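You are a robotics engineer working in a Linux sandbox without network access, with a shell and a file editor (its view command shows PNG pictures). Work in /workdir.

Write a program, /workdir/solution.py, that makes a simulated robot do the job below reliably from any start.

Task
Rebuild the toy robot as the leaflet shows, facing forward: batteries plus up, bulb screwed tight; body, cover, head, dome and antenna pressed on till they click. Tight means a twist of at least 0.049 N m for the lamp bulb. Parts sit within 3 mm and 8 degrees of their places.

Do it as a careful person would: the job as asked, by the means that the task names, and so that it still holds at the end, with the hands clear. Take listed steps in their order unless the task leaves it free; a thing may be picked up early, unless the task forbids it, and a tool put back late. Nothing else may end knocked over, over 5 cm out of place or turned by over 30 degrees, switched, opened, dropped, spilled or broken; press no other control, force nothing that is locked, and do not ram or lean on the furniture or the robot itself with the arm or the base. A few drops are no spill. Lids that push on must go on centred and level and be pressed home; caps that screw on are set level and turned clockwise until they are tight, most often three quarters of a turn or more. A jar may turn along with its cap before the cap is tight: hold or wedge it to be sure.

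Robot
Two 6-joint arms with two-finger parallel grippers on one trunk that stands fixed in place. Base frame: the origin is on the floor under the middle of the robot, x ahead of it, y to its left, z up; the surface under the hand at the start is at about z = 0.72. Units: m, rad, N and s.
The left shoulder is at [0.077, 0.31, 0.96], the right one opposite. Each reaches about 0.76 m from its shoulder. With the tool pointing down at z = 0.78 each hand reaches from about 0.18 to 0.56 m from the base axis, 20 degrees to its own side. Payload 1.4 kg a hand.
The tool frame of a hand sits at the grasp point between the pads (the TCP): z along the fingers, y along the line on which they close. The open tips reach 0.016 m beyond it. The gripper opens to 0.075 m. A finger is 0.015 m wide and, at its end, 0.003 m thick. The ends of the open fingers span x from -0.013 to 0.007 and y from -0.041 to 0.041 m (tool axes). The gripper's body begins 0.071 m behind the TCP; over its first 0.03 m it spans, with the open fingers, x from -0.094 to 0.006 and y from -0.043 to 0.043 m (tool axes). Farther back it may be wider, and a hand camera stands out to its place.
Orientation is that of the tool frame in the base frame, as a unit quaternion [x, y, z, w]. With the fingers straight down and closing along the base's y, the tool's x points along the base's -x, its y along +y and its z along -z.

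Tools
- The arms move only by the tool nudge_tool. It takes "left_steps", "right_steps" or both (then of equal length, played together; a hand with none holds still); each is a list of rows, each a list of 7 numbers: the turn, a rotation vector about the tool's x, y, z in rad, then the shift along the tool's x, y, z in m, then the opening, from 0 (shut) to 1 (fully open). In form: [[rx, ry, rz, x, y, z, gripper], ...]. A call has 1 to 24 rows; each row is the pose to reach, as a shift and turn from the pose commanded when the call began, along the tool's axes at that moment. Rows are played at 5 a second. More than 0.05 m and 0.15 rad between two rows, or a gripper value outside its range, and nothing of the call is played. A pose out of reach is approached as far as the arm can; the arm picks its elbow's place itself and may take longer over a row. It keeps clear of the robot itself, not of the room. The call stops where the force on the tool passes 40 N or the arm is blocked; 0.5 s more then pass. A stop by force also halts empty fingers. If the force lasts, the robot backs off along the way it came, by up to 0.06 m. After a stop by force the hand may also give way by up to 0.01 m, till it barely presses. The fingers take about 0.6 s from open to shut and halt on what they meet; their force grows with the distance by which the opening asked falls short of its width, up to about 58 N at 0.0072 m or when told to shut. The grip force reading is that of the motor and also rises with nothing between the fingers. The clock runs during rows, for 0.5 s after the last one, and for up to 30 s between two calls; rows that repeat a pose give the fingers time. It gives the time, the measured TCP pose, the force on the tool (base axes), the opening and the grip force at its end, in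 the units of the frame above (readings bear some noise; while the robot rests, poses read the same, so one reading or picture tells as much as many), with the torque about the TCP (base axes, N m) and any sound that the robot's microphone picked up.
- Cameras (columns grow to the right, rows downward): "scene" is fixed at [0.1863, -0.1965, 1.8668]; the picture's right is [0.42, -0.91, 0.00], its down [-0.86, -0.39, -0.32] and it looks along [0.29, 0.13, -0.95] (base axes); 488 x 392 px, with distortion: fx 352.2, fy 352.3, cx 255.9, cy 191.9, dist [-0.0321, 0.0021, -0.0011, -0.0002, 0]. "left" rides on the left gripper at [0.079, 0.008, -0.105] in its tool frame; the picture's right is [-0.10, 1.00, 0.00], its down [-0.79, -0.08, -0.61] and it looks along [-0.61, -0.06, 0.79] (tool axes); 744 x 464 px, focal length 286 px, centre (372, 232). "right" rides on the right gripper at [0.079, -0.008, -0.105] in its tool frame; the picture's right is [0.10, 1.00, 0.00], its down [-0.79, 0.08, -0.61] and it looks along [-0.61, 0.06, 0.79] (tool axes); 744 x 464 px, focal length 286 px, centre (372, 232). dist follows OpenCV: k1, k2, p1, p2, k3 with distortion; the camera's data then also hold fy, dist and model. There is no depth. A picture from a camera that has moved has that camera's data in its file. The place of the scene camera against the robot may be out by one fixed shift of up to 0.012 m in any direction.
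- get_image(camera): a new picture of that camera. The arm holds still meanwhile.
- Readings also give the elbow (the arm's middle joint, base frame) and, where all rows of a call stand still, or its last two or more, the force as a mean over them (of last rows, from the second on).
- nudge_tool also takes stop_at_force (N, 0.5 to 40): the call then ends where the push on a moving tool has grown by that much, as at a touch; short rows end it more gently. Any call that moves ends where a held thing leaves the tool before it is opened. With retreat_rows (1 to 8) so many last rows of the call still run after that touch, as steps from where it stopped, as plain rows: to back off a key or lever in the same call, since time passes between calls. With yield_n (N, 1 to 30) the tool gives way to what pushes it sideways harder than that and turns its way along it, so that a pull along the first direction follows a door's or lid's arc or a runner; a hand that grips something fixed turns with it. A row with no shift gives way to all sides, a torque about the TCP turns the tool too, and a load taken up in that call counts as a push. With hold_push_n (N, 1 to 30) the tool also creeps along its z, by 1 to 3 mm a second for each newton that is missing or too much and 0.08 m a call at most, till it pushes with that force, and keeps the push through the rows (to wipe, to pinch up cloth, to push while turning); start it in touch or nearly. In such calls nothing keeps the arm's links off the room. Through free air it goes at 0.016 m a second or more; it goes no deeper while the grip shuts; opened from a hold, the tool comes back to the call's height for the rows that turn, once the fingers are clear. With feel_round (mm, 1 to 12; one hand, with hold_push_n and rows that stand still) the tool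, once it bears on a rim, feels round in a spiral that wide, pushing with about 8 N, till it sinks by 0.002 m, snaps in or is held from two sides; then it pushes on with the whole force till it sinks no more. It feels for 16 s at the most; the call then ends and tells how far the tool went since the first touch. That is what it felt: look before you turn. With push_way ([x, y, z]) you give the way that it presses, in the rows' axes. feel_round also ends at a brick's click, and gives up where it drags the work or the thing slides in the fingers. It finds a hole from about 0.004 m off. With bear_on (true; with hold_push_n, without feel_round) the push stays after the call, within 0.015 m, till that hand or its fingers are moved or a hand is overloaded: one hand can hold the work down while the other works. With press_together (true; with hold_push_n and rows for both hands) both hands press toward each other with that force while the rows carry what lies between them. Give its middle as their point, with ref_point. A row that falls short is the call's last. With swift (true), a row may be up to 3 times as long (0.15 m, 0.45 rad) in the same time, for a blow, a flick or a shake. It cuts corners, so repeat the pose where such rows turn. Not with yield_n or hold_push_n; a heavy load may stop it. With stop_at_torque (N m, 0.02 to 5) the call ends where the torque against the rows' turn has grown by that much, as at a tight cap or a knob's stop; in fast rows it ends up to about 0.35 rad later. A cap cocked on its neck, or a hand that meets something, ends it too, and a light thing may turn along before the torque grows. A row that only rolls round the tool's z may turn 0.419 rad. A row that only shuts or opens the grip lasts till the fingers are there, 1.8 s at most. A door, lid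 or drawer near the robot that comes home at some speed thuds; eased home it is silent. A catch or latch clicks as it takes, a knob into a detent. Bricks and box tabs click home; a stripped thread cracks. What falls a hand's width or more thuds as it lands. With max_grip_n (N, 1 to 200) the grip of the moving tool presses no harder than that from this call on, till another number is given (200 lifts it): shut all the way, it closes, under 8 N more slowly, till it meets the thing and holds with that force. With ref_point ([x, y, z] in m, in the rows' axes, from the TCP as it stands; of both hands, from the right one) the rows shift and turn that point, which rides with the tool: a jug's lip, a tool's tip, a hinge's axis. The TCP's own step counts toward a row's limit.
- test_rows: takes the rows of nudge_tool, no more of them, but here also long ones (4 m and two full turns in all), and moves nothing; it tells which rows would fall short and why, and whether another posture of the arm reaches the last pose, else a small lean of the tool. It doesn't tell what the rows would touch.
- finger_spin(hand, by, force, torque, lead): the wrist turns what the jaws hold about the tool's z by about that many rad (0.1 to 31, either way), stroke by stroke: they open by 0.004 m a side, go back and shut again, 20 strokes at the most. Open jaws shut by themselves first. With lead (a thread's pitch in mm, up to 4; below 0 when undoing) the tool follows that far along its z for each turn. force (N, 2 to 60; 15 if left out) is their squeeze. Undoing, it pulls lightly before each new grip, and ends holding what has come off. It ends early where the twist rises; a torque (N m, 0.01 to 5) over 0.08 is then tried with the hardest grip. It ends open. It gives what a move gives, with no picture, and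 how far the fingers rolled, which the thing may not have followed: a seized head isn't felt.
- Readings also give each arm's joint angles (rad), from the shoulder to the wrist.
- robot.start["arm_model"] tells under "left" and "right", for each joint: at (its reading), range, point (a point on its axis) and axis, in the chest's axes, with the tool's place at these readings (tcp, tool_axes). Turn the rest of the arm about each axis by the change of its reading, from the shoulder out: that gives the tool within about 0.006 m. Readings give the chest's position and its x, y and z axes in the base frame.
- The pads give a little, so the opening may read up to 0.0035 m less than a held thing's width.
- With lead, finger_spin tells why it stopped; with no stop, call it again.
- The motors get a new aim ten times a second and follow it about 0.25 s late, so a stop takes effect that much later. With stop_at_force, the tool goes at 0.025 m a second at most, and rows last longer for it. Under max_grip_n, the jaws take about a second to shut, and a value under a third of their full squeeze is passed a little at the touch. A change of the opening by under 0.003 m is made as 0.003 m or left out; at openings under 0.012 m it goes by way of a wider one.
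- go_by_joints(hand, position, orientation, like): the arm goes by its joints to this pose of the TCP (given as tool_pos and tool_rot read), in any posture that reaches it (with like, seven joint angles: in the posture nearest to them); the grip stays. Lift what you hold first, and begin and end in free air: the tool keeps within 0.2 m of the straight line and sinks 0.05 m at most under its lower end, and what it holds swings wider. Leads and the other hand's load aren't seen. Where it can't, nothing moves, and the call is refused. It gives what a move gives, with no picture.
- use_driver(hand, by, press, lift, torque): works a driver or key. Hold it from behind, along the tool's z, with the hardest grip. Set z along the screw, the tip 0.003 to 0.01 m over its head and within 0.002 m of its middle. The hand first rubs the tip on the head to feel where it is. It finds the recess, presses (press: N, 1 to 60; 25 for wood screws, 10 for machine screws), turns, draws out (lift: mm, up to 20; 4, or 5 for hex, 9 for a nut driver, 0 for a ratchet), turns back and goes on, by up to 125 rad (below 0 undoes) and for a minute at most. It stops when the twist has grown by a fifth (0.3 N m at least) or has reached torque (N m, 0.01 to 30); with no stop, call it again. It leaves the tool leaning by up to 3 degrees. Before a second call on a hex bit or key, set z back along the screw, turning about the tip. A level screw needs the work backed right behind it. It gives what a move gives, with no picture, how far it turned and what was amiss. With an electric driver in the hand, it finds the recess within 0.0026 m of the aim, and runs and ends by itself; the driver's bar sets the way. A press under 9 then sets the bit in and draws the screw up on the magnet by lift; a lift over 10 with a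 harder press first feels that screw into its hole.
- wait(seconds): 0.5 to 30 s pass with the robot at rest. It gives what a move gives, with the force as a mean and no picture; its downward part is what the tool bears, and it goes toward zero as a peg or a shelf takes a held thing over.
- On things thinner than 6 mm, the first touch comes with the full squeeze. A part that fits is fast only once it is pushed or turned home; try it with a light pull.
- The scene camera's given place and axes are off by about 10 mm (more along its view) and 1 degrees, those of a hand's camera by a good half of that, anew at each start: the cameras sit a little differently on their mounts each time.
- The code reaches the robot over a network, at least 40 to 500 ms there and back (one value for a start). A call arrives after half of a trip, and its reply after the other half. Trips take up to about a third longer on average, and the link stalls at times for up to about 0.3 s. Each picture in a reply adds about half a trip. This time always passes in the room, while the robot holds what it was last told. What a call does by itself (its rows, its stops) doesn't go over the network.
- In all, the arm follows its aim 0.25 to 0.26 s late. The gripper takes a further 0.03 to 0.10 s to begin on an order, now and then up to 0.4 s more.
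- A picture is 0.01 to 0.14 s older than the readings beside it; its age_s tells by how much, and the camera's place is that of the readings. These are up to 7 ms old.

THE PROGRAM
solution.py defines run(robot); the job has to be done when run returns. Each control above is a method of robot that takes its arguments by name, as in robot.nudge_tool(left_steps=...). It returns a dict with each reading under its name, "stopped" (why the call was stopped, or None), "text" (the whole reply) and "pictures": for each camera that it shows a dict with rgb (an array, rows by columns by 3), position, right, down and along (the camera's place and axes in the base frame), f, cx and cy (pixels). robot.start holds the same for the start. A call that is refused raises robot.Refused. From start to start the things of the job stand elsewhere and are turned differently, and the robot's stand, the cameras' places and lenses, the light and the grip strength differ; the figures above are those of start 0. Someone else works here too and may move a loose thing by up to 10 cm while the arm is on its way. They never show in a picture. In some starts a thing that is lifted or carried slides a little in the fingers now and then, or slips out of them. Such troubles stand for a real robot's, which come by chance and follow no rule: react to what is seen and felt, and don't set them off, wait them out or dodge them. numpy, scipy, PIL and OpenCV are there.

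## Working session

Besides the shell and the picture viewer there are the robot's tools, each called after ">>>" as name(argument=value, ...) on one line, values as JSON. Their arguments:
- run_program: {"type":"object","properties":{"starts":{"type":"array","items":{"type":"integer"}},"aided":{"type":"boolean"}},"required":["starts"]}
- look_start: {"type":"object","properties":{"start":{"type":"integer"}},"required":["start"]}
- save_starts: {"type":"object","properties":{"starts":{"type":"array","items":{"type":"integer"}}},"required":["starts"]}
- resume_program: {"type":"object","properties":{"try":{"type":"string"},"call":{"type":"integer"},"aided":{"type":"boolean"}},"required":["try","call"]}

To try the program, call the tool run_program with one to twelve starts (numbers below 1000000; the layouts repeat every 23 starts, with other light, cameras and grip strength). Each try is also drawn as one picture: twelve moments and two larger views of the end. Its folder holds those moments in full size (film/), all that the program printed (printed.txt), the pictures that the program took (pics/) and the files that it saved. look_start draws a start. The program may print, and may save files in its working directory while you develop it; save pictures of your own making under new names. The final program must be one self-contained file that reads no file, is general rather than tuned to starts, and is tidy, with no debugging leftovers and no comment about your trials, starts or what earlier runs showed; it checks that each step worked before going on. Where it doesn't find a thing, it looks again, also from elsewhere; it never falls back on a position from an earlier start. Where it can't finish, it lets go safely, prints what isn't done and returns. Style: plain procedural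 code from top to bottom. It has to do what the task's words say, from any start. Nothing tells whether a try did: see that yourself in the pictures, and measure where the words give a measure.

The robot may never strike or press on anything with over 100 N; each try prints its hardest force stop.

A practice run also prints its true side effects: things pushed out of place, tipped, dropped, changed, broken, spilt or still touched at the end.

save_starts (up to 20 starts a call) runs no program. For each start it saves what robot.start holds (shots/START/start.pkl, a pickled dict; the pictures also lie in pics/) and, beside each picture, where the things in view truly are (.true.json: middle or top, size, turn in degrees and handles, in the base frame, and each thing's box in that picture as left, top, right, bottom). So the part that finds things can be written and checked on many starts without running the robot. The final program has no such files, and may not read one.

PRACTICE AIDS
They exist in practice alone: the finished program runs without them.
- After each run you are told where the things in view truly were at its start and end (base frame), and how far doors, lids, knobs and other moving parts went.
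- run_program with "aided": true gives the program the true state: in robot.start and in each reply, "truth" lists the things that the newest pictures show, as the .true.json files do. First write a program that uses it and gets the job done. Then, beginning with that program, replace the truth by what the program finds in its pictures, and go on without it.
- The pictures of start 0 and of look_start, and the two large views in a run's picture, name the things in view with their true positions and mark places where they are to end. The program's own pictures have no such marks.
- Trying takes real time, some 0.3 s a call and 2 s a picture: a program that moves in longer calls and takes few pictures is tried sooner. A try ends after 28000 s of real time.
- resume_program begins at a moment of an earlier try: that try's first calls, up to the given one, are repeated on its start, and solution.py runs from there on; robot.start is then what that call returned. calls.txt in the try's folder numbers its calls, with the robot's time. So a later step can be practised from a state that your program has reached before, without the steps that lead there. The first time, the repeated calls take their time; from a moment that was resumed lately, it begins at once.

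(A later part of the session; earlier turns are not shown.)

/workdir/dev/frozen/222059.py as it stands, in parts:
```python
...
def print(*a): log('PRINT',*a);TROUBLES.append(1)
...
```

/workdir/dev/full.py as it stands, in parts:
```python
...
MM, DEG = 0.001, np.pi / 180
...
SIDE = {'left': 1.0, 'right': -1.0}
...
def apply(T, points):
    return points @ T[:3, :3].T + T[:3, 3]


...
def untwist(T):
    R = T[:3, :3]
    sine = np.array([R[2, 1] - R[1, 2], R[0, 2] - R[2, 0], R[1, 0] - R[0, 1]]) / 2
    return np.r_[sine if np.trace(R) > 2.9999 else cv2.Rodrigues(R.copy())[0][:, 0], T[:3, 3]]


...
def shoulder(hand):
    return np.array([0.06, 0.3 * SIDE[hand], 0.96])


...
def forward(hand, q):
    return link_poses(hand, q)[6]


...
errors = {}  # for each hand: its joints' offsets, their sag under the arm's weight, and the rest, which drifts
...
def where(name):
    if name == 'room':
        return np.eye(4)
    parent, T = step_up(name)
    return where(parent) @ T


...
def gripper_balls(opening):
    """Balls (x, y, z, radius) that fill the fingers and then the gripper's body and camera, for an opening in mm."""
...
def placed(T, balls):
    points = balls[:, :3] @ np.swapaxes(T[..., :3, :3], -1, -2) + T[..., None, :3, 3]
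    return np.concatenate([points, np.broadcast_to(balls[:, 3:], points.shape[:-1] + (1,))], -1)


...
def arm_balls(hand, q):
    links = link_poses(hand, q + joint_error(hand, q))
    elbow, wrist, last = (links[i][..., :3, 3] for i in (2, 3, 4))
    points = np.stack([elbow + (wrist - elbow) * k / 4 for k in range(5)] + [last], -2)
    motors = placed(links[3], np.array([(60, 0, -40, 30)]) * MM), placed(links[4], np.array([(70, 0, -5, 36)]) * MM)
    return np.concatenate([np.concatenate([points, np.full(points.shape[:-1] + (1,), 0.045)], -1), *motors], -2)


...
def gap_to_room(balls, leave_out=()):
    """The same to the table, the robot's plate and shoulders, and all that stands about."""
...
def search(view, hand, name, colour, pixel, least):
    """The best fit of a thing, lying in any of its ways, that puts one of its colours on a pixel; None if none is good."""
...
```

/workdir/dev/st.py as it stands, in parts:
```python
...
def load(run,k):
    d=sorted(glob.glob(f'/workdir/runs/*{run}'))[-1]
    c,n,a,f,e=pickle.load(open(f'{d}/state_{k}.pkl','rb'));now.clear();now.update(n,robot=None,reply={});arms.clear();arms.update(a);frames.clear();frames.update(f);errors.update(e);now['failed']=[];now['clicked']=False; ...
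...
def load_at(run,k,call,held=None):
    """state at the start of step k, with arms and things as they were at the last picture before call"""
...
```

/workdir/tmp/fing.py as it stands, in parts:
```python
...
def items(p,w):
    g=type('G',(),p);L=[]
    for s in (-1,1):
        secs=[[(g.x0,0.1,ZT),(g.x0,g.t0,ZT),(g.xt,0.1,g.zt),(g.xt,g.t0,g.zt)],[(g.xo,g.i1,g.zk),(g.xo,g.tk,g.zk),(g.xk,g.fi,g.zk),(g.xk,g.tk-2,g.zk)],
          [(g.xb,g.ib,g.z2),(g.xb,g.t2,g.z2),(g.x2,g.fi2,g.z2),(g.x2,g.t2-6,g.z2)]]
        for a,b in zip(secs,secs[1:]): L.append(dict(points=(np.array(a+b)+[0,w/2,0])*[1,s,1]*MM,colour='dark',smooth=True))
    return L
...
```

```bash
cd /workdir; awk '/\[20[8-9] |\[2[1-3][0-9] /' runs/024_start68/log.txt | cut -c1-220 | head -60; sed -n 215,228p runs/024_start68/calls.txt | cut -c1-200
```

```text
[208 351s] look: r body=0.92
[208 351s] check_hold body 0.92 moved [1.2 -0.3 0.8 -0.7 -0.2 1.2] w69.9 est [653, 55, 801] y66 t89 true [650, 50, 800] y66 t89
[208 351s] plan: body cost 4.0 right w70 lean 61>30 last False to [0.32 0.1  0.76] pad [-9. 13. 35.]
[208 351s] put_down body
[209 351s]  TEXT test_rows every row is in reach
[212 363s]  TEXT test_rows every row is in reach
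[215 371s]  look: r body=0.92
[215 371s]  check_hold body 0.92 moved [0.3 -0.2 0.1 -0.3 -0.1 0.2] w69.9 est [330, 130, 782] y97 t90 true [326, 125, 782] y85 t90
[216 374s]  glide: [-0.5 0.0 0.1 0.1 -1.2 -4.3] F[-1.1, -6.8, -0.4]
[216 374s]  let_go body
[219 376s]   TEXT nudge_tool right hand out of reach, approached as far as the arm can: row 7 (row 7: the arm would meet the robot's body; short by 0.003 m and 0.0 rad)
[220 379s] PRINT Trouble: the right arm was stopped (out of reach).
[220 379s] recover 
[221 379s]  TEXT nudge_tool right hand out of reach, approached as far as the arm can: row 1 (row 1: the arm would meet the robot's body; short by 0.009 m and 0.017 rad)
[222 380s] locate 
[222 380s]  inspect body
[223 380s]   TEXT test_rows every row is in reach
[225 388s]   aim_camera: left dist 0.185 tilt 40
[226 388s]   look: l rack=0.87 tray=0.87 leg 1=0.85 body=0.82 battery 1=0.75 battery 2=0.78 panel=0.80 cover=0.73 arm 1=0.71 dome=0.76
[226 388s]  inspect: body True doubt 1.9 rivals 0 est [330, 132, 759] y-85 t90 true [326, 126, 759] y-51 t90
[226 388s] locate: body
[226 388s] plan: body cost 1.2 left w53 lean 45>45 last True to [ 0.32 -0.04  0.8 ] pad [-31.   0.  37.]
[226 388s] take_hold body
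[226 388s] PRINT Trouble: the right arm has no clear way.
[226 388s] recover 
[227 388s]  TEXT nudge_tool right hand out of reach, approached as far as the arm can: row 1 (row 1: the arm would meet the robot's body; short by 0.008 m and 0.017 rad)
[229 391s]  TEXT test_rows every row is in reach
[232 398s]  TEXT test_rows every row is in reach
[234 406s] locate 
[234 406s]  inspect body
[235 406s]   TEXT test_rows every row is in reach
[236 411s]   aim_camera: left dist 0.185 tilt 40
[237 411s]   look: l tray=0.90 body=0.91 battery 1=0.79 battery 2=0.80
[237 411s]  inspect: body True doubt 1.9 rivals 0 est [330, 132, 759] y104 t90 true [326, 126, 759] y-52 t90
[237 411s] locate: body
[237 411s] plan: body cost 1.2 left w53 lean 52>38 last True to [ 0.32 -0.04  0.8 ] pad [-32.   0.  36.]
[237 411s] take_hold body
[239 413s]  TEXT test_rows every row is in reach
215 370.9 s get_image
216 373.9 s nudge_tool
217 375.1 s nudge_tool
218 376.0 s nudge_tool
219 378.0 s nudge_tool
220 378.8 s go_by_joints
221 379.7 s nudge_tool
222 380.5 s go_by_joints
223 381.5 s test_rows
224 387.0 s nudge_tool
225 388.0 s nudge_tool
226 388.1 s get_image
227 390.1 s nudge_tool
228 390.9 s go_by_joints
```

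```bash
cd /workdir; export OMP_NUM_THREADS=1 OPENBLAS_NUM_THREADS=1; grep -h -c "robot's body" runs/02[234]_*/log.txt | tr '\n' ' '; echo; grep "robot's body" runs/02[234]_*/log.txt | cut -c1-230 | head -20; cat > tmp/a3.py <<'E'
exec(open('dev/st.py').read())
np.set_printoptions(precision=3,suppress=True,linewidth=150)
d=sorted(glob.glob('/workdir/runs/024_start68'))[-1];REC,SNAP=pickle.load(open(d+'/rec.pkl','rb'))
load_at('024_start68',3,219)
for r in REC:
    if r[0] in (219,220,222):
        q=r[4]['right'][1];print(r[0],q,r[4]['right'][0]);b=np.concatenate([placed(forward('right',q),gripper_balls(75)),arm_balls('right',q)])
        i=np.argsort(b[:,0]-b[:,3])[:4];print(b[i]);print(arm_balls('right',q)[:5,:3], gap_to_room(b,['body']))
E
python tmp/a3.py
python - <<'E'
import re,glob,collections
st=collections.defaultdict(list)
for f in sorted(glob.glob('/workdir/runs/02[34]_*/log.txt')):
    kind=None;cur=None
    for l in open(f):
        m=re.search(r"STEP \d+ \('(\w+)'",l)
        if m: kind=m[1]
        if re.search(r'lead_in $',l): cur=[];last=None
        if cur is not None:
            m=re.search(r'off \[(.*?)\]',l)
            if m: last=float(m[1].split()[5])
            m=re.search(r'dip: (-?[\d.]+)',l)
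            if m and float(m[1])<0: cur.append(last)
            m=re.search(r'lead_in: (\w+)',l)
            if m: st[kind].append((m[1][0],cur,last));cur=None
for k,v in st.items():
    print(k,len(v),'first try',sum(not c for r,c,l in v if r=='T'),'fails',sum(r=='F' for r,c,l in v),'stuck at',sorted(x for r,c,l in v for x in c))
E
```

```text
2 0 1 0 1 0 3 0 2 2 0 0 0 0 0 0 0 0 0 0 0 0 0 0 0 0 0 0 0 0 0 0 0 0 3 0 
runs/022_start0/log.txt:[282 614s]   TEXT nudge_tool right hand out of reach, approached as far as the arm can: row 9 (row 9: the arm would meet the robot's body; short by 0.005 m and 0.017 rad)
runs/022_start0/log.txt:[313 685s]   TEXT nudge_tool right hand out of reach, approached as far as the arm can: row 9 (row 9: the arm would meet the robot's body; short by 0.007 m and 0.035 rad)
runs/022_start11/log.txt:[240 543s]   TEXT nudge_tool right hand out of reach, approached as far as the arm can: row 9 (row 9: the arm would meet the robot's body; short by 0.004 m and 0.017 rad)
runs/022_start2/log.txt:[256 504s]   TEXT nudge_tool left hand out of reach, approached as far as the arm can: row 4 (row 4: the arm would meet the robot's body; short by 0.004 m and 0.017 rad) / heard: snap
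runs/022_start21/log.txt:[260 524s]   TEXT nudge_tool left hand out of reach, approached as far as the arm can: row 4 (row 4: the arm would meet the robot's body; short by 0.006 m and 0.017 rad)
runs/022_start21/log.txt:[289 574s]   TEXT nudge_tool left hand out of reach, approached as far as the arm can: row 1 (row 1: the arm would meet the robot's body; short by 0.005 m and 0.017 rad)
runs/022_start21/log.txt:[319 629s]   TEXT nudge_tool left hand out of reach, approached as far as the arm can: row 2 (row 2: the arm would meet the robot's body; short by 0.005 m and 0.017 rad)
runs/022_start4/log.txt:[199 388s]   TEXT nudge_tool right hand out of reach, approached as far as the arm can: row 10 (row 10: the arm would meet the robot's body; short by 0.008 m and 0.0 rad)
runs/022_start4/log.txt:[201 392s]  TEXT nudge_tool right hand out of reach, approached as far as the arm can: row 1 (row 1: the arm would meet the robot's body; short by 0.008 m and 0.017 rad)
runs/022_start5/log.txt:[209 444s]  TEXT test_rows right hand would fall short: row 20 (row 20: the arm would meet the robot's body; short by 0.024 m and 0.087 rad; no clear posture reaches the last pose from here; it does with th
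runs/022_start5/log.txt:[273 603s]   TEXT nudge_tool right hand out of reach, approached as far as the arm can: row 10 (row 10: the arm would meet the robot's body; short by 0.007 m and 0.017 rad) / heard: snap
runs/024_start68/log.txt:[219 376s]   TEXT nudge_tool right hand out of reach, approached as far as the arm can: row 7 (row 7: the arm would meet the robot's body; short by 0.003 m and 0.0 rad)
runs/024_start68/log.txt:[221 379s]  TEXT nudge_tool right hand out of reach, approached as far as the arm can: row 1 (row 1: the arm would meet the robot's body; short by 0.009 m and 0.017 rad)
runs/024_start68/log.txt:[227 388s]  TEXT nudge_tool right hand out of reach, approached as far as the arm can: row 1 (row 1: the arm would meet the robot's body; short by 0.008 m and 0.017 rad)
219 [ 1.277  1.189  0.962  1.061  0.473 -1.464] [ 1.277  1.183  0.959  1.063  0.476 -1.464]
[[ 0.138 -0.045  1.055  0.045]
 [ 0.155  0.011  1.032  0.045]
 [ 0.172  0.067  1.01   0.045]
 [ 0.19   0.124  0.987  0.045]]
[[ 0.138 -0.045  1.055]
 [ 0.155  0.011  1.032]
 [ 0.172  0.067  1.01 ]
 [ 0.19   0.124  0.987]
 [ 0.207  0.18   0.965]] 0.008984439153487102
220 [ 1.309  1.161  0.902  1.167  0.471 -1.428] [ 1.309  1.155  0.899  1.167  0.472 -1.427]
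[[ 0.129 -0.046  1.062  0.045]
 [ 0.145  0.013  1.045  0.045]
 [ 0.161  0.072  1.027  0.045]
 [ 0.176  0.13   1.01   0.045]]
[[ 0.129 -0.046  1.062]
 [ 0.145  0.013  1.045]
 [ 0.161  0.072  1.027]
 [ 0.176  0.13   1.01 ]
 [ 0.192  0.189  0.993]] 0.008072413002936082
222 [ 1.31   1.161  0.9    1.17   0.471 -1.428] [ 1.31   1.155  0.897  1.17   0.472 -1.427]
[[ 0.129 -0.045  1.062  0.045]
 [ 0.145  0.013  1.045  0.045]
 [ 0.16   0.072  1.027  0.045]
 [ 0.176  0.13   1.01   0.045]]
[[ 0.129 -0.045  1.062]
 [ 0.145  0.013  1.045]
 [ 0.16   0.072  1.027]
 [ 0.176  0.13   1.01 ]
 [ 0.192  0.189  0.993]] 0.007691734361962341
leg 48 first try 45 fails 0 stuck at [62.2, 63.1, 63.2, 64.1, 64.2]
body 23 first try 21 fails 2 stuck at [11.6, 11.8, 11.8, 13.9, 13.9, 13.9]
battery 43 first try 42 fails 0 stuck at [38.0]
panel 21 first try 21 fails 0 stuck at []
cover 21 first try 21 fails 0 stuck at []
arm 38 first try 33 fails 0 stuck at [15.4, 16.4, 16.4, 16.5, 16.6, 16.7]
head 17 first try 16 fails 0 stuck at [9.5]
bulb 17 first try 16 fails 0 stuck at [9.4]
dome 16 first try 16 fails 0 stuck at []
antenna 16 first try 11 fails 0 stuck at [6.3, 7.8, 7.9, 8.2, 8.2, 8.3]
```

```bash
cd /workdir; for s in 59 81 68 60 46 48 49 51 52 40 67; do echo "--- $s"; grep -e 'turn_toy' -e 'inspect: base' runs/024_start$s/log.txt | tail -n +3 | cut -c1-150; done; cat dev/harness.py | head -120
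```

```text
--- 59
[544 985s] turn_toy -30
[561 1021s]  inspect: base True doubt 2.2 rivals 0 est [318, -40, 767] y-161 t0 true [309, -58, 767] y-163 t0
[561 1021s] turn_toy: est [318, -40, 767] y-161 t0 true [309, -58, 767] y-163 t0
[605 1096s] turn_toy 71
[626 1141s]  inspect: base True doubt 2.0 rivals 0 est [316, -40, 767] y-94 t0 true [307, -59, 767] y-95 t0
[626 1141s] turn_toy: est [316, -40, 767] y-94 t0 true [307, -59, 767] y-95 t0
--- 81
[483 796s] turn_toy -31
[503 840s]  inspect: base True doubt 1.9 rivals 0 est [313, -39, 767] y-162 t0 true [313, -41, 767] y-164 t0
[503 840s] turn_toy: est [313, -39, 767] y-162 t0 true [313, -41, 767] y-164 t0
[549 916s] turn_toy 72
[567 951s]  inspect: base True doubt 2.1 rivals 0 est [317, -39, 767] y-91 t0 true [314, -43, 767] y-95 t0
[567 951s] turn_toy: est [317, -39, 767] y-91 t0 true [314, -43, 767] y-95 t0
--- 68
[524 934s] turn_toy -30
[541 970s]  inspect: base True doubt 1.7 rivals 0 est [322, -42, 767] y-162 t0 true [317, -47, 767] y-162 t0
[541 970s] turn_toy: est [322, -42, 767] y-162 t0 true [317, -47, 767] y-162 t0
[607 1090s] turn_toy 72
[626 1131s]  inspect: base True doubt 1.6 rivals 0 est [322, -44, 767] y-93 t0 true [317, -50, 767] y-93 t0
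[626 1131s] turn_toy: est [322, -44, 767] y-93 t0 true [317, -50, 767] y-93 t0
--- 60
[469 866s] turn_toy -29
[491 916s]  inspect: base True doubt 1.7 rivals 0 est [318, -42, 767] y-163 t0 true [335, -30, 767] y-163 t0
[491 916s] turn_toy: est [318, -42, 767] y-163 t0 true [335, -30, 767] y-163 t0
[535 1001s] turn_toy 73
[553 1036s]  inspect: base True doubt 1.6 rivals 0 est [319, -42, 767] y-94 t0 true [336, -31, 767] y-94 t0
[553 1036s] turn_toy: est [319, -42, 767] y-94 t0 true [336, -31, 767] y-94 t0
--- 46
[666 1276s] turn_toy -30
[684 1313s]  inspect: base True doubt 2.3 rivals 0 est [318, -36, 767] y-162 t0 true [317, -37, 767] y-161 t0
[684 1313s] turn_toy: est [318, -36, 767] y-162 t0 true [317, -37, 767] y-161 t0
[728 1392s] turn_toy 72
[746 1429s]  inspect: base True doubt 2.0 rivals 0 est [318, -39, 767] y-94 t0 true [317, -40, 767] y-93 t0
[746 1429s] turn_toy: est [318, -39, 767] y-94 t0 true [317, -40, 767] y-93 t0
--- 48
[483 839s] turn_toy -30
[504 882s]  inspect: base True doubt 1.7 rivals 0 est [321, -41, 767] y-163 t0 true [328, -33, 767] y-163 t0
[504 882s] turn_toy: est [321, -41, 767] y-163 t0 true [328, -33, 767] y-163 t0
[546 948s] turn_toy 73
[564 987s]  inspect: base True doubt 1.6 rivals 0 est [319, -44, 767] y-93 t0 true [327, -36, 767] y-93 t0
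[564 987s] turn_toy: est [319, -44, 767] y-93 t0 true [327, -36, 767] y-93 t0
--- 49
[523 1116s] turn_toy -30
[540 1155s]  inspect: base True doubt 2.1 rivals 0 est [314, -42, 767] y-162 t0 true [319, -36, 767] y-160 t0
[540 1155s] turn_toy: est [314, -42, 767] y-162 t0 true [319, -36, 767] y-160 t0
[582 1234s] turn_toy 72
[601 1278s]  inspect: base True doubt 1.9 rivals 0 est [314, -45, 767] y-94 t0 true [319, -40, 767] y-92 t0
[601 1278s] turn_toy: est [314, -45, 767] y-94 t0 true [319, -40, 767] y-92 t0
--- 51
[483 946s] turn_toy -30
[501 985s]  inspect: base True doubt 1.7 rivals 0 est [316, -43, 767] y-163 t0 true [362, -33, 767] y-161 t0
[501 985s] turn_toy: est [316, -43, 767] y-163 t0 true [362, -33, 767] y-161 t0
[548 1075s] turn_toy 73
[567 1119s]  inspect: base True doubt 1.5 rivals 0 est [315, -45, 767] y-93 t0 true [361, -35, 767] y-91 t0
[567 1119s] turn_toy: est [315, -45, 767] y-93 t0 true [361, -35, 767] y-91 t0
--- 52
[527 1114s] turn_toy -30
[544 1154s]  inspect: base True doubt 2.7 rivals 0 est [318, -46, 767] y-162 t0 true [313, -46, 767] y-162 t0
[544 1154s] turn_toy: est [318, -46, 767] y-162 t0 true [313, -46, 767] y-162 t0
[594 1262s] turn_toy 72
[611 1299s]  inspect: base True doubt 2.2 rivals 0 est [318, -49, 767] y-93 t0 true [314, -50, 767] y-94 t0
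[611 1299s] turn_toy: est [318, -49, 767] y-93 t0 true [314, -50, 767] y-94 t0
--- 40
[495 810s] turn_toy -30
[512 844s]  inspect: base True doubt 2.1 rivals 0 est [319, -39, 767] y-162 t0 true [327, -43, 767] y-162 t0
[512 844s] turn_toy: est [319, -39, 767] y-162 t0 true [327, -43, 767] y-162 t0
[560 921s] turn_toy 72
[579 961s]  inspect: base True doubt 1.9 rivals 0 est [319, -42, 767] y-93 t0 true [327, -46, 767] y-93 t0
[579 961s] turn_toy: est [319, -42, 767] y-93 t0 true [327, -46, 767] y-93 t0
--- 67
[529 1170s] turn_toy -30
[547 1212s]  inspect: base True doubt 2.1 rivals 0 est [320, -36, 767] y-162 t0 true [335, -32, 767] y-162 t0
[547 1212s] turn_toy: est [320, -36, 767] y-162 t0 true [335, -32, 767] y-162 t0
[592 1309s] turn_toy 72
[610 1353s]  inspect: base True doubt 1.9 rivals 0 est [320, -39, 767] y-92 t0 true [336, -36, 767] y-93 t0
[610 1353s] turn_toy: est [320, -39, 767] y-92 t0 true [336, -36, 767] y-93 t0
"""dev harness: logging, checkpoints, overlays.  exec'd after full.py and tools.py.  FIRST/LAST step, RESUME=(folder, step) set before."""
import traceback,builtins,resource
LOG=open('log.txt','w',buffering=1);REC=[];CALLS=[0];TRUTH={};LASTPIC={};DEPTH=[0]
def log(*a): builtins.print(f"[{CALLS[0]} {now['reply'].get('t',0):.0f}s]"+' '*DEPTH[0],*a,file=LOG)
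TROUBLES=[]
def print(*a): log('PRINT',*a);TROUBLES.append(1)
def fm(v): return '['+' '.join('%.1f'%x for x in np.r_[np.array(v[:3])/DEG,np.array(v[3:])/MM])+']'
def lean(T): return np.degrees(np.arccos(np.clip(-T[2,2],-1,1)))
class Proxy:
    def __init__(s,robot): s.robot=robot;s.Refused=robot.Refused;s.start=robot.start
    def __getattr__(s,n):
        def f(**k):
            before={h:(arms[h]['aim'].copy(),arms[h]['q'].copy(),arms[h]['bias'].copy()) for h in arms}
            try: r=getattr(s.robot,n)(**k)
            except s.Refused as e: log('REFUSED',n,e);raise
            CALLS[0]+=1
            if n=='get_image':
                LASTPIC[k['camera']]=r['pictures'][k['camera']]['rgb']
                TRUTH['now']=truth_list(r.get('truth'))
            REC.append((CALLS[0],n,k,{a:b for a,b in r.items() if a not in('pictures','text')},before,WHO[-1]))
            keys=('t:','left_','right_','chest','left joints','right joints')
            extra=[l for l in r['text'].split('\n') if l.strip() and not l.startswith(keys)]
            if extra and n!='get_image': log('TEXT',n,' / '.join(extra)[:400])
            return r
        return f
WHO=['']
def wrap(fname,after=None,before=None):
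    f=globals()[fname]
    def g(*a,**k):
        if before: log(fname,before(*a,**k))
        WHO.append(fname);DEPTH[0]+=bool(before)
        try: r=f(*a,**k)
        finally: WHO.pop();DEPTH[0]-=bool(before)
        if after: log(fname+':',after(r,*a,**k))
        return r
    globals()[fname]=g
def vs_truth(n):
    c=[t for t in TRUTH.get('now',[]) if t[0]==kind_of(n)]
    if not c or n not in frames: return ''
    t=min(c,key=lambda t:np.linalg.norm(t[1]-middle_of(n)));y,tl=yaw_tilt(where(n))
    return f"est {np.round(middle_of(n)*1e3).astype(int).tolist()} y{y:.0f} t{tl:.0f} true {np.round(t[1]*1e3).astype(int).tolist()} y{t[2]:.0f} t{t[3]:.0f}"
_take_view=take_view;LASTVIEW={}
def take_view(h):
    v=_take_view(h);LASTVIEW[h]=dict(f=v['f'],centre=v['centre'],size=v['size'],call=CALLS[0]);v['scores']={};return v
SNAP={}
def snap(r,h,names=None):
    SNAP[LASTVIEW[h]['call']]=(h,LASTVIEW[h],{n:where(n) for n in known()+['left','right','left camera','right camera']},{x:arms[x]['width'] for x in SIDE},r)
    return f"{h[0]} "+' '.join(f'{n}={v:.2f}' for n,v in r.items() if v)
wrap('look',snap)
_sight=sight
def sight(v,h,n):
    r=_sight(v,h,n);v['scores'][n]=r or 0;return r
_sight_part=sight_part
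def sight_part(n,views,*a):
    r=_sight_part(n,views,*a)
    log('look:',' | '.join(snap(v['scores'],h) for h,v in views.items()));return r
_try_poses=try_poses
def try_poses(n,views,poses):
    T=frames[n]['pose'];_try_poses(n,views,poses);c=shift(shape(n)['middle'])
    if frames[n]['pose'] is not T: log('try_poses',n,len(poses),'moved',fm(untwist(inv(T@c)@frames[n]['pose']@c)))
wrap('adopt',lambda r,v,h,n,f,*a:f"{n} q{quality(f):.2f} rivals {len(frames[n]['rivals'])} {vs_truth(n)}")
wrap('inspect',lambda r,n:f"{n} {r} doubt {doubt_of(n)*1e3:.1f} rivals {len(frames[n].get('rivals') or [])} {vs_truth(n)}",lambda n:n)
wrap('plan',lambda r,n,*a:r and f"{n} cost {r['cost']:.1f} {r['hand']} w{r['width']*1e3:.0f} lean {lean(where(n)@r['turn']@r['grip']):.0f}>{lean(r['target']@r['grip']):.0f} last {r['last']} to {np.round(r['target'][:3,3],3)} pad {np.round(r['grip'][:3,3]*1e3)}")
wrap('take_hold',lambda r,n,h,g,w:f"width {arms[h]['width']*1e3:.1f}/{w*1e3:.1f} force {now['reply'][h+'_finger_force']} off {fm(untwist(frames[n]['pose']@g))}",lambda n,*a:n)
_check_hold=check_hold
def check_hold(n):
    T=frames[n]['pose'];r=_check_hold(n);log('check_hold',n,'%.2f'%r,'moved',fm(untwist(shift(-TIPS)@frames[n]['pose']@inv(T)@shift(TIPS))),'w%.1f'%(arms[frames[n]['on']]['width']*1e3),vs_truth(n));return r
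wrap('glide',lambda r,h,T,*a,**k:fm(miss_of(h,T,TIPS))+f" F{now['reply'][h+'_ft_force']}")
_bring=bring
def bring(h,T,p,*a):
    m=miss_of(h,T,p);n=CALLS[0];WHO.append('bring');DEPTH[0]+=1
    try: _bring(h,T,p,*a)
    finally: WHO.pop();DEPTH[0]-=1
    if CALLS[0]>n: log('bring',CALLS[0]-n,fm(m),'>',fm(miss_of(h,T,p)))
wrap('inch')
wrap('go');wrap('aim_camera',lambda r,h,p,*a,**k:f"{h} dist {np.linalg.norm(where(h+' camera')[:3,3]-p.mean(0)):.3f} tilt {np.degrees(np.arccos(unit(where(h+' camera')[:3,3]-p.mean(0))[2])):.0f}")
wrap('look_at_toy',lambda r,n,s,*a:f"off {fm(off_seat(n,s))} s{r:.2f} doubt {doubt_of(n,s[1])*1e3:.2f}")
wrap('dip',lambda r,h,p,d:f"{d*1e3:.1f} z {apply(where(h),p)[2]*1e3:.1f} F{now['reply'][h+'_ft_force']}")
wrap('press',lambda r,h,p,f,*a:f"{f} at {np.round(apply(where(h),p)*1e3,1)} lean {lean(where(h)):.1f} F{now['reply'][h+'_ft_force']}")
wrap('turn_toy',lambda r,a:vs_truth('base'),lambda a:round(a/DEG))
wrap('twist_bulb',lambda r,h,n,a:f"{r} T{now['reply'][h+'_wrist_torque']} grip {now['reply'][h+'_finger_force']} {vs_truth(n)}")
for _n in ('put_down','put_in','let_go','put_back'): wrap(_n,lambda r,n,*a:vs_truth(n),lambda n,*a:n)
for _n in ('survey','recover','review','press_on_top','press_by_grip','stand_clear'): wrap(_n,None,lambda *a:'')
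for _n in ('lead_in','lower_in','screw_tight','finish','make_way','locate'): wrap(_n,lambda r,*a:r,lambda *a:'')
wrap('way_out',lambda r,n,s:r and f"{n} -> {r[0]} "+(f"{r[1]['hand']} w{r[1]['width']*1e3:.0f} way {np.round(r[1]['way'],2)} travel {r[1]['travel']*1e3:.0f} cost {r[1]['cost']:.1f}" if r[1] else 'aside'))
wrap('shove',lambda r,n,**a:vs_truth(n),lambda n,**a:n+' '+vs_truth(n))
wrap('push_along',lambda r,h,g,w:fm(miss_of(h,g,TIPS_END))+f" F{now['reply'][h+'_ft_force']}")
def save(tag):
    pickle.dump((CALLS[0],{k:v for k,v in now.items() if k not in('robot','reply')},arms,frames,errors),open(f'state_{tag}.pkl','wb'))
def restore(robot,path):
    CALLS[0],n,a,f,e=pickle.load(open(path,'rb'));now.clear();now.update(n,robot=robot,reply=robot.start);arms.update(a);frames.clear();frames.update(f);errors.update(e)
    for k in dict(trying=[],failed=[]): now.setdefault(k,[])
    for fr in frames.values():
        for k,v in dict(fumbles=0,resting=False,rivals=[],home='step' in fr).items(): fr.setdefault(k,v)
    for h in SIDE: arms[h].setdefault('drag',np.zeros((2,6)));arms[h].setdefault('trail',[]);now['clicked']=False;now.setdefault('worker','left')
class Enough(Exception): pass
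_do_step=do_step;SUMMARY=[]
def do_step(step,*a):
    i=STEPS.index(step)
    if i<FIRST: return True
    if i>LAST: raise Enough
    save(i);log('======== STEP',i,step);c=CALLS[0];t=now['reply']['t'] if 't' in now['reply'] else 0
    r=_do_step(step,*a);SUMMARY.append(f"{step[0][:3]}{'' if r else '!'}{CALLS[0]-c}{'*'*len(TROUBLES)}");TROUBLES.clear();save(i+1)
    return r
_run=run
def run(robot):
    global begin,calibrate_camera,survey
    try:
        if RESUME:
            keep=survey
            def once(): globals()['survey']=keep
            begin=lambda r:restore(r,RESUME.replace('*',os.getcwd().split('start')[-1]));calibrate_camera=lambda h:None;survey=once
        _run(Proxy(robot))
    except Enough: pass
    except Exception: log(traceback.format_exc());builtins.print(traceback.format_exc()[-300:])
    finally:
        pickle.dump((REC,SNAP),open('rec.pkl','wb'))
        builtins.print(*SUMMARY,'cpu%.0f'%time.process_time(),'mem%d'%(resource.getrusage(0).ru_maxrss/1e3))
```

```bash
cd /workdir; export OMP_NUM_THREADS=1 OPENBLAS_NUM_THREADS=1; cat > tmp/a3.py <<'E'
exec(open('dev/st.py').read())
np.set_printoptions(precision=1,suppress=True,linewidth=170)
for run in ('024_start51','024_start59','024_start60'):
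  for k in (0,1,3,6,10,14):
    load(run,k)
    print(run[-2:],k,[np.r_[untwist(where(h+' shoulder'))[:3]/DEG,(apply(where(h+' shoulder'),shoulder(h))-shoulder(h))/MM] for h in SIDE],[errors[h+' offset']/DEG for h in SIDE])
E
python tmp/a3.py; grep -e 'inspect:' runs/024_start51/log.txt | cut -c1-140 | head -8
```

```text
51 0 [array([ -0.5,  -0.5,   0. , -55.1,   0. ,  -4.8]), array([ -0.5,  -0.8,  -0. , -50.1,  -0.1,  -2.1])] [array([-1.4, -1.2, -0.2, -4.8,  0.9,  1.4]), array([-1.9,  0.4, -0.1,  1.2,  0.4,  4.5])]
51 1 [array([ -0.5,  -0.5,   0.1, -54.8,  -0.3,  -5.5]), array([ -0.4,  -1.1,   0.1, -47.9,  -0.4,  -4.1])] [array([-1.4, -1.3, -0.4, -4.5,  0.9,  1.4]), array([-2. ,  0.3, -0.2,  1.7,  0.3,  4.4])]
51 3 [array([  0.1,  -0.6,   0.2, -57.1,  -0.9,   1.9]), array([ -0.3,  -1.1,   0.1, -48.7,   0.1,  -2.3])] [array([-1.4, -0.1, -0.1, -5.8,  1.2,  1.5]), array([-2.2,  0.3,  0.2,  1.2,  0.3,  4.2])]
51 6 [array([ -0.4,  -1. ,   0.4, -59.9,  -1.1,  -2.3]), array([ -0.4,  -1.3,   0.3, -48.4,  -1.5,  -2.3])] [array([-1.3,  0.9, -0.5, -5.3,  1.2,  1.6]), array([-2.2,  0.3,  0.2,  1.3,  0.2,  4.2])]
51 10 [array([ -0.4,  -1.1,   0.4, -60.2,  -1.8,  -1.3]), array([ -0.3,  -1.5,   0.4, -47.6,  -1.8,  -1.3])] [array([-1.3,  1.1, -0.7, -5.4,  1.1,  1.5]), array([-2.2,  0.7,  0.1,  1.1,  0.3,  4.2])]
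51 14 [array([ -0.4,  -1. ,   0.5, -59.8,  -2.3,  -1.7]), array([ -0.2,  -1.5,   0.4, -46.9,  -2.2,  -1. ])] [array([-1.3,  0.7, -0.6, -5.4,  1.1,  1.5]), array([-2.1,  0.8,  0.2,  1.2,  0.3,  4.3])]
59 0 [array([ 0. , -0.7,  0.4,  3. , 15. , -3.1]), array([-0.2, -0.7,  0.3,  2.8, 12.2, -1.6])] [array([ 2.4, -0.8,  1.3, -0.1,  3.1, -2.4]), array([ 1.3, -0.1,  0. , -2.7,  0.2,  0.5])]
59 1 [array([ 0. , -0.7,  0.4,  3.1, 15.2, -2.5]), array([-0.3, -0.6,  0.3,  3.8, 12.9,  0.1])] [array([ 2.4, -0.8,  1.3, -0.3,  3.1, -2.4]), array([ 1.2, -0.4,  0.4, -3.2,  0. ,  0.4])]
59 3 [array([ 0.1, -1.1,  0.5,  2. , 15.9, -4.5]), array([-0.3, -0.6,  0.4,  3.6, 13. ,  2. ])] [array([ 2.2, -0.2,  0.8,  0.4,  2.6, -2.7]), array([ 1.2, -0.2,  0.5, -3.5,  0. ,  0.5])]
59 6 [array([-0. , -1.1,  0.4,  2.8, 15.4, -4.8]), array([-0.2, -0.8,  0.4,  4.1, 10.6,  2.7])] [array([ 2.1, -0.1,  0.2,  0.9,  2.5, -2.9]), array([ 1.3,  0.2,  0.2, -3.4,  0.1,  0.5])]
59 10 [array([-0. , -1.2,  0.4,  2.4, 15.2, -5.2]), array([-0.1, -0.9,  0.4,  3.7, 10.7,  2.2])] [array([ 2.1, -0.1,  0.2,  1. ,  2.6, -2.9]), array([ 1.2,  0.2,  0.3, -3.4,  0.1,  0.5])]
59 14 [array([-0. , -1.3,  0.5,  2.9, 15.6, -5.3]), array([-0.1, -0.8,  0.4,  5. , 10.7,  2.3])] [array([ 2.1, -0. ,  0.1,  1.1,  2.6, -3. ]), array([ 1.3,  0.1,  0.3, -3.4,  0.1,  0.5])]
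60 0 [array([ 0. , -0.4, -0.5, -2.9, -8.9, -0.4]), array([ -0.2,  -0.8,  -0.6, -17. ,  -9.2,  -0.8])] [array([ 1.5, -0.3,  0.5,  2.8,  2.1, -2.2]), array([ 1.1, -0.5,  0. , -0.7,  1.5,  0.9])]
60 1 [array([-0. , -0.5, -0.5, -5.1, -9.7, -0.5]), array([ -0.2,  -1.2,  -0.6, -20.5, -11.2,  -0.7])] [array([ 1.7, -0.2,  0.6,  2.8,  2.1, -2.2]), array([ 1.3, -0.1,  0.1, -0.9,  1.5,  1. ])]
60 3 [array([ -0.1,  -0.4,  -0.6,  -4.6, -10.2,  -2.1]), array([ -0.2,  -1.2,  -0.7, -21.4, -10.2,   1. ])] [array([ 1.7, -0. , -0.1,  3.5,  1.7, -2.3]), array([ 1.2,  0.2,  0.3, -1.2,  1.6,  1. ])]
60 6 [array([  0. ,  -0.2,  -0.7,  -3.5, -10.6,  -2.4]), array([ -0.2,  -1.3,  -0.7, -21.8, -10.6,   1. ])] [array([ 1.6, -0.4,  0.2,  3.5,  1.6, -2.4]), array([ 1.2,  0.4,  0.1, -1.3,  1.5,  0.9])]
60 10 [array([  0. ,  -0.2,  -0.7,  -3.4, -10. ,  -2.3]), array([ -0.1,  -1.4,  -0.8, -21.8, -10.5,   0. ])] [array([ 1.6, -0.3,  0.2,  3.5,  1.6, -2.4]), array([ 1.3,  0.2,  0.3, -1.4,  1.6,  1. ])]
60 14 [array([  0.1,  -0.1,  -0.7,  -3.1, -10.3,  -1.6]), array([ -0. ,  -1.7,  -0.7, -21.7, -11.1,  -0.2])] [array([ 1.6, -0.3,  0.1,  3.4,  1.7, -2.3]), array([ 1.3,  0.9, -0. , -1.3,  1.6,  1. ])]
[57 93s]  inspect: base True doubt 3.1 rivals 0 est [544, -102, 766] y-85 t0 true [591, -85, 767] y-83 t0
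[79 136s]  inspect: base True doubt 2.7 rivals 0 est [319, -42, 767] y-135 t0 true [364, -33, 767] y-133 t0
[82 141s]  inspect: leg 2 True doubt 3.0 rivals 0 est [443, 287, 745] y29 t0 true [477, 300, 745] y31 t0
[130 237s]  inspect: leg 1 True doubt 2.3 rivals 0 est [536, 256, 744] y16 t0 true [571, 273, 745] y18 t0
[175 323s]  inspect: body True doubt 2.2 rivals 0 est [566, 49, 762] y147 t90 true [607, 66, 762] y149 t90
[201 383s]  inspect: body False doubt 1.9 rivals 0 est [340, 157, 760] y-100 t89 true [410, 174, 807] y116 t116
[210 400s]  inspect: body True doubt 1.9 rivals 0 est [242, 72, 757] y-125 t0 true [284, 81, 757] y-124 t0
[267 507s]  inspect: battery 1 True doubt 1.8 rivals 0 est [453, 141, 749] y-0 t0 true [492, 156, 748] y-90 t0
```

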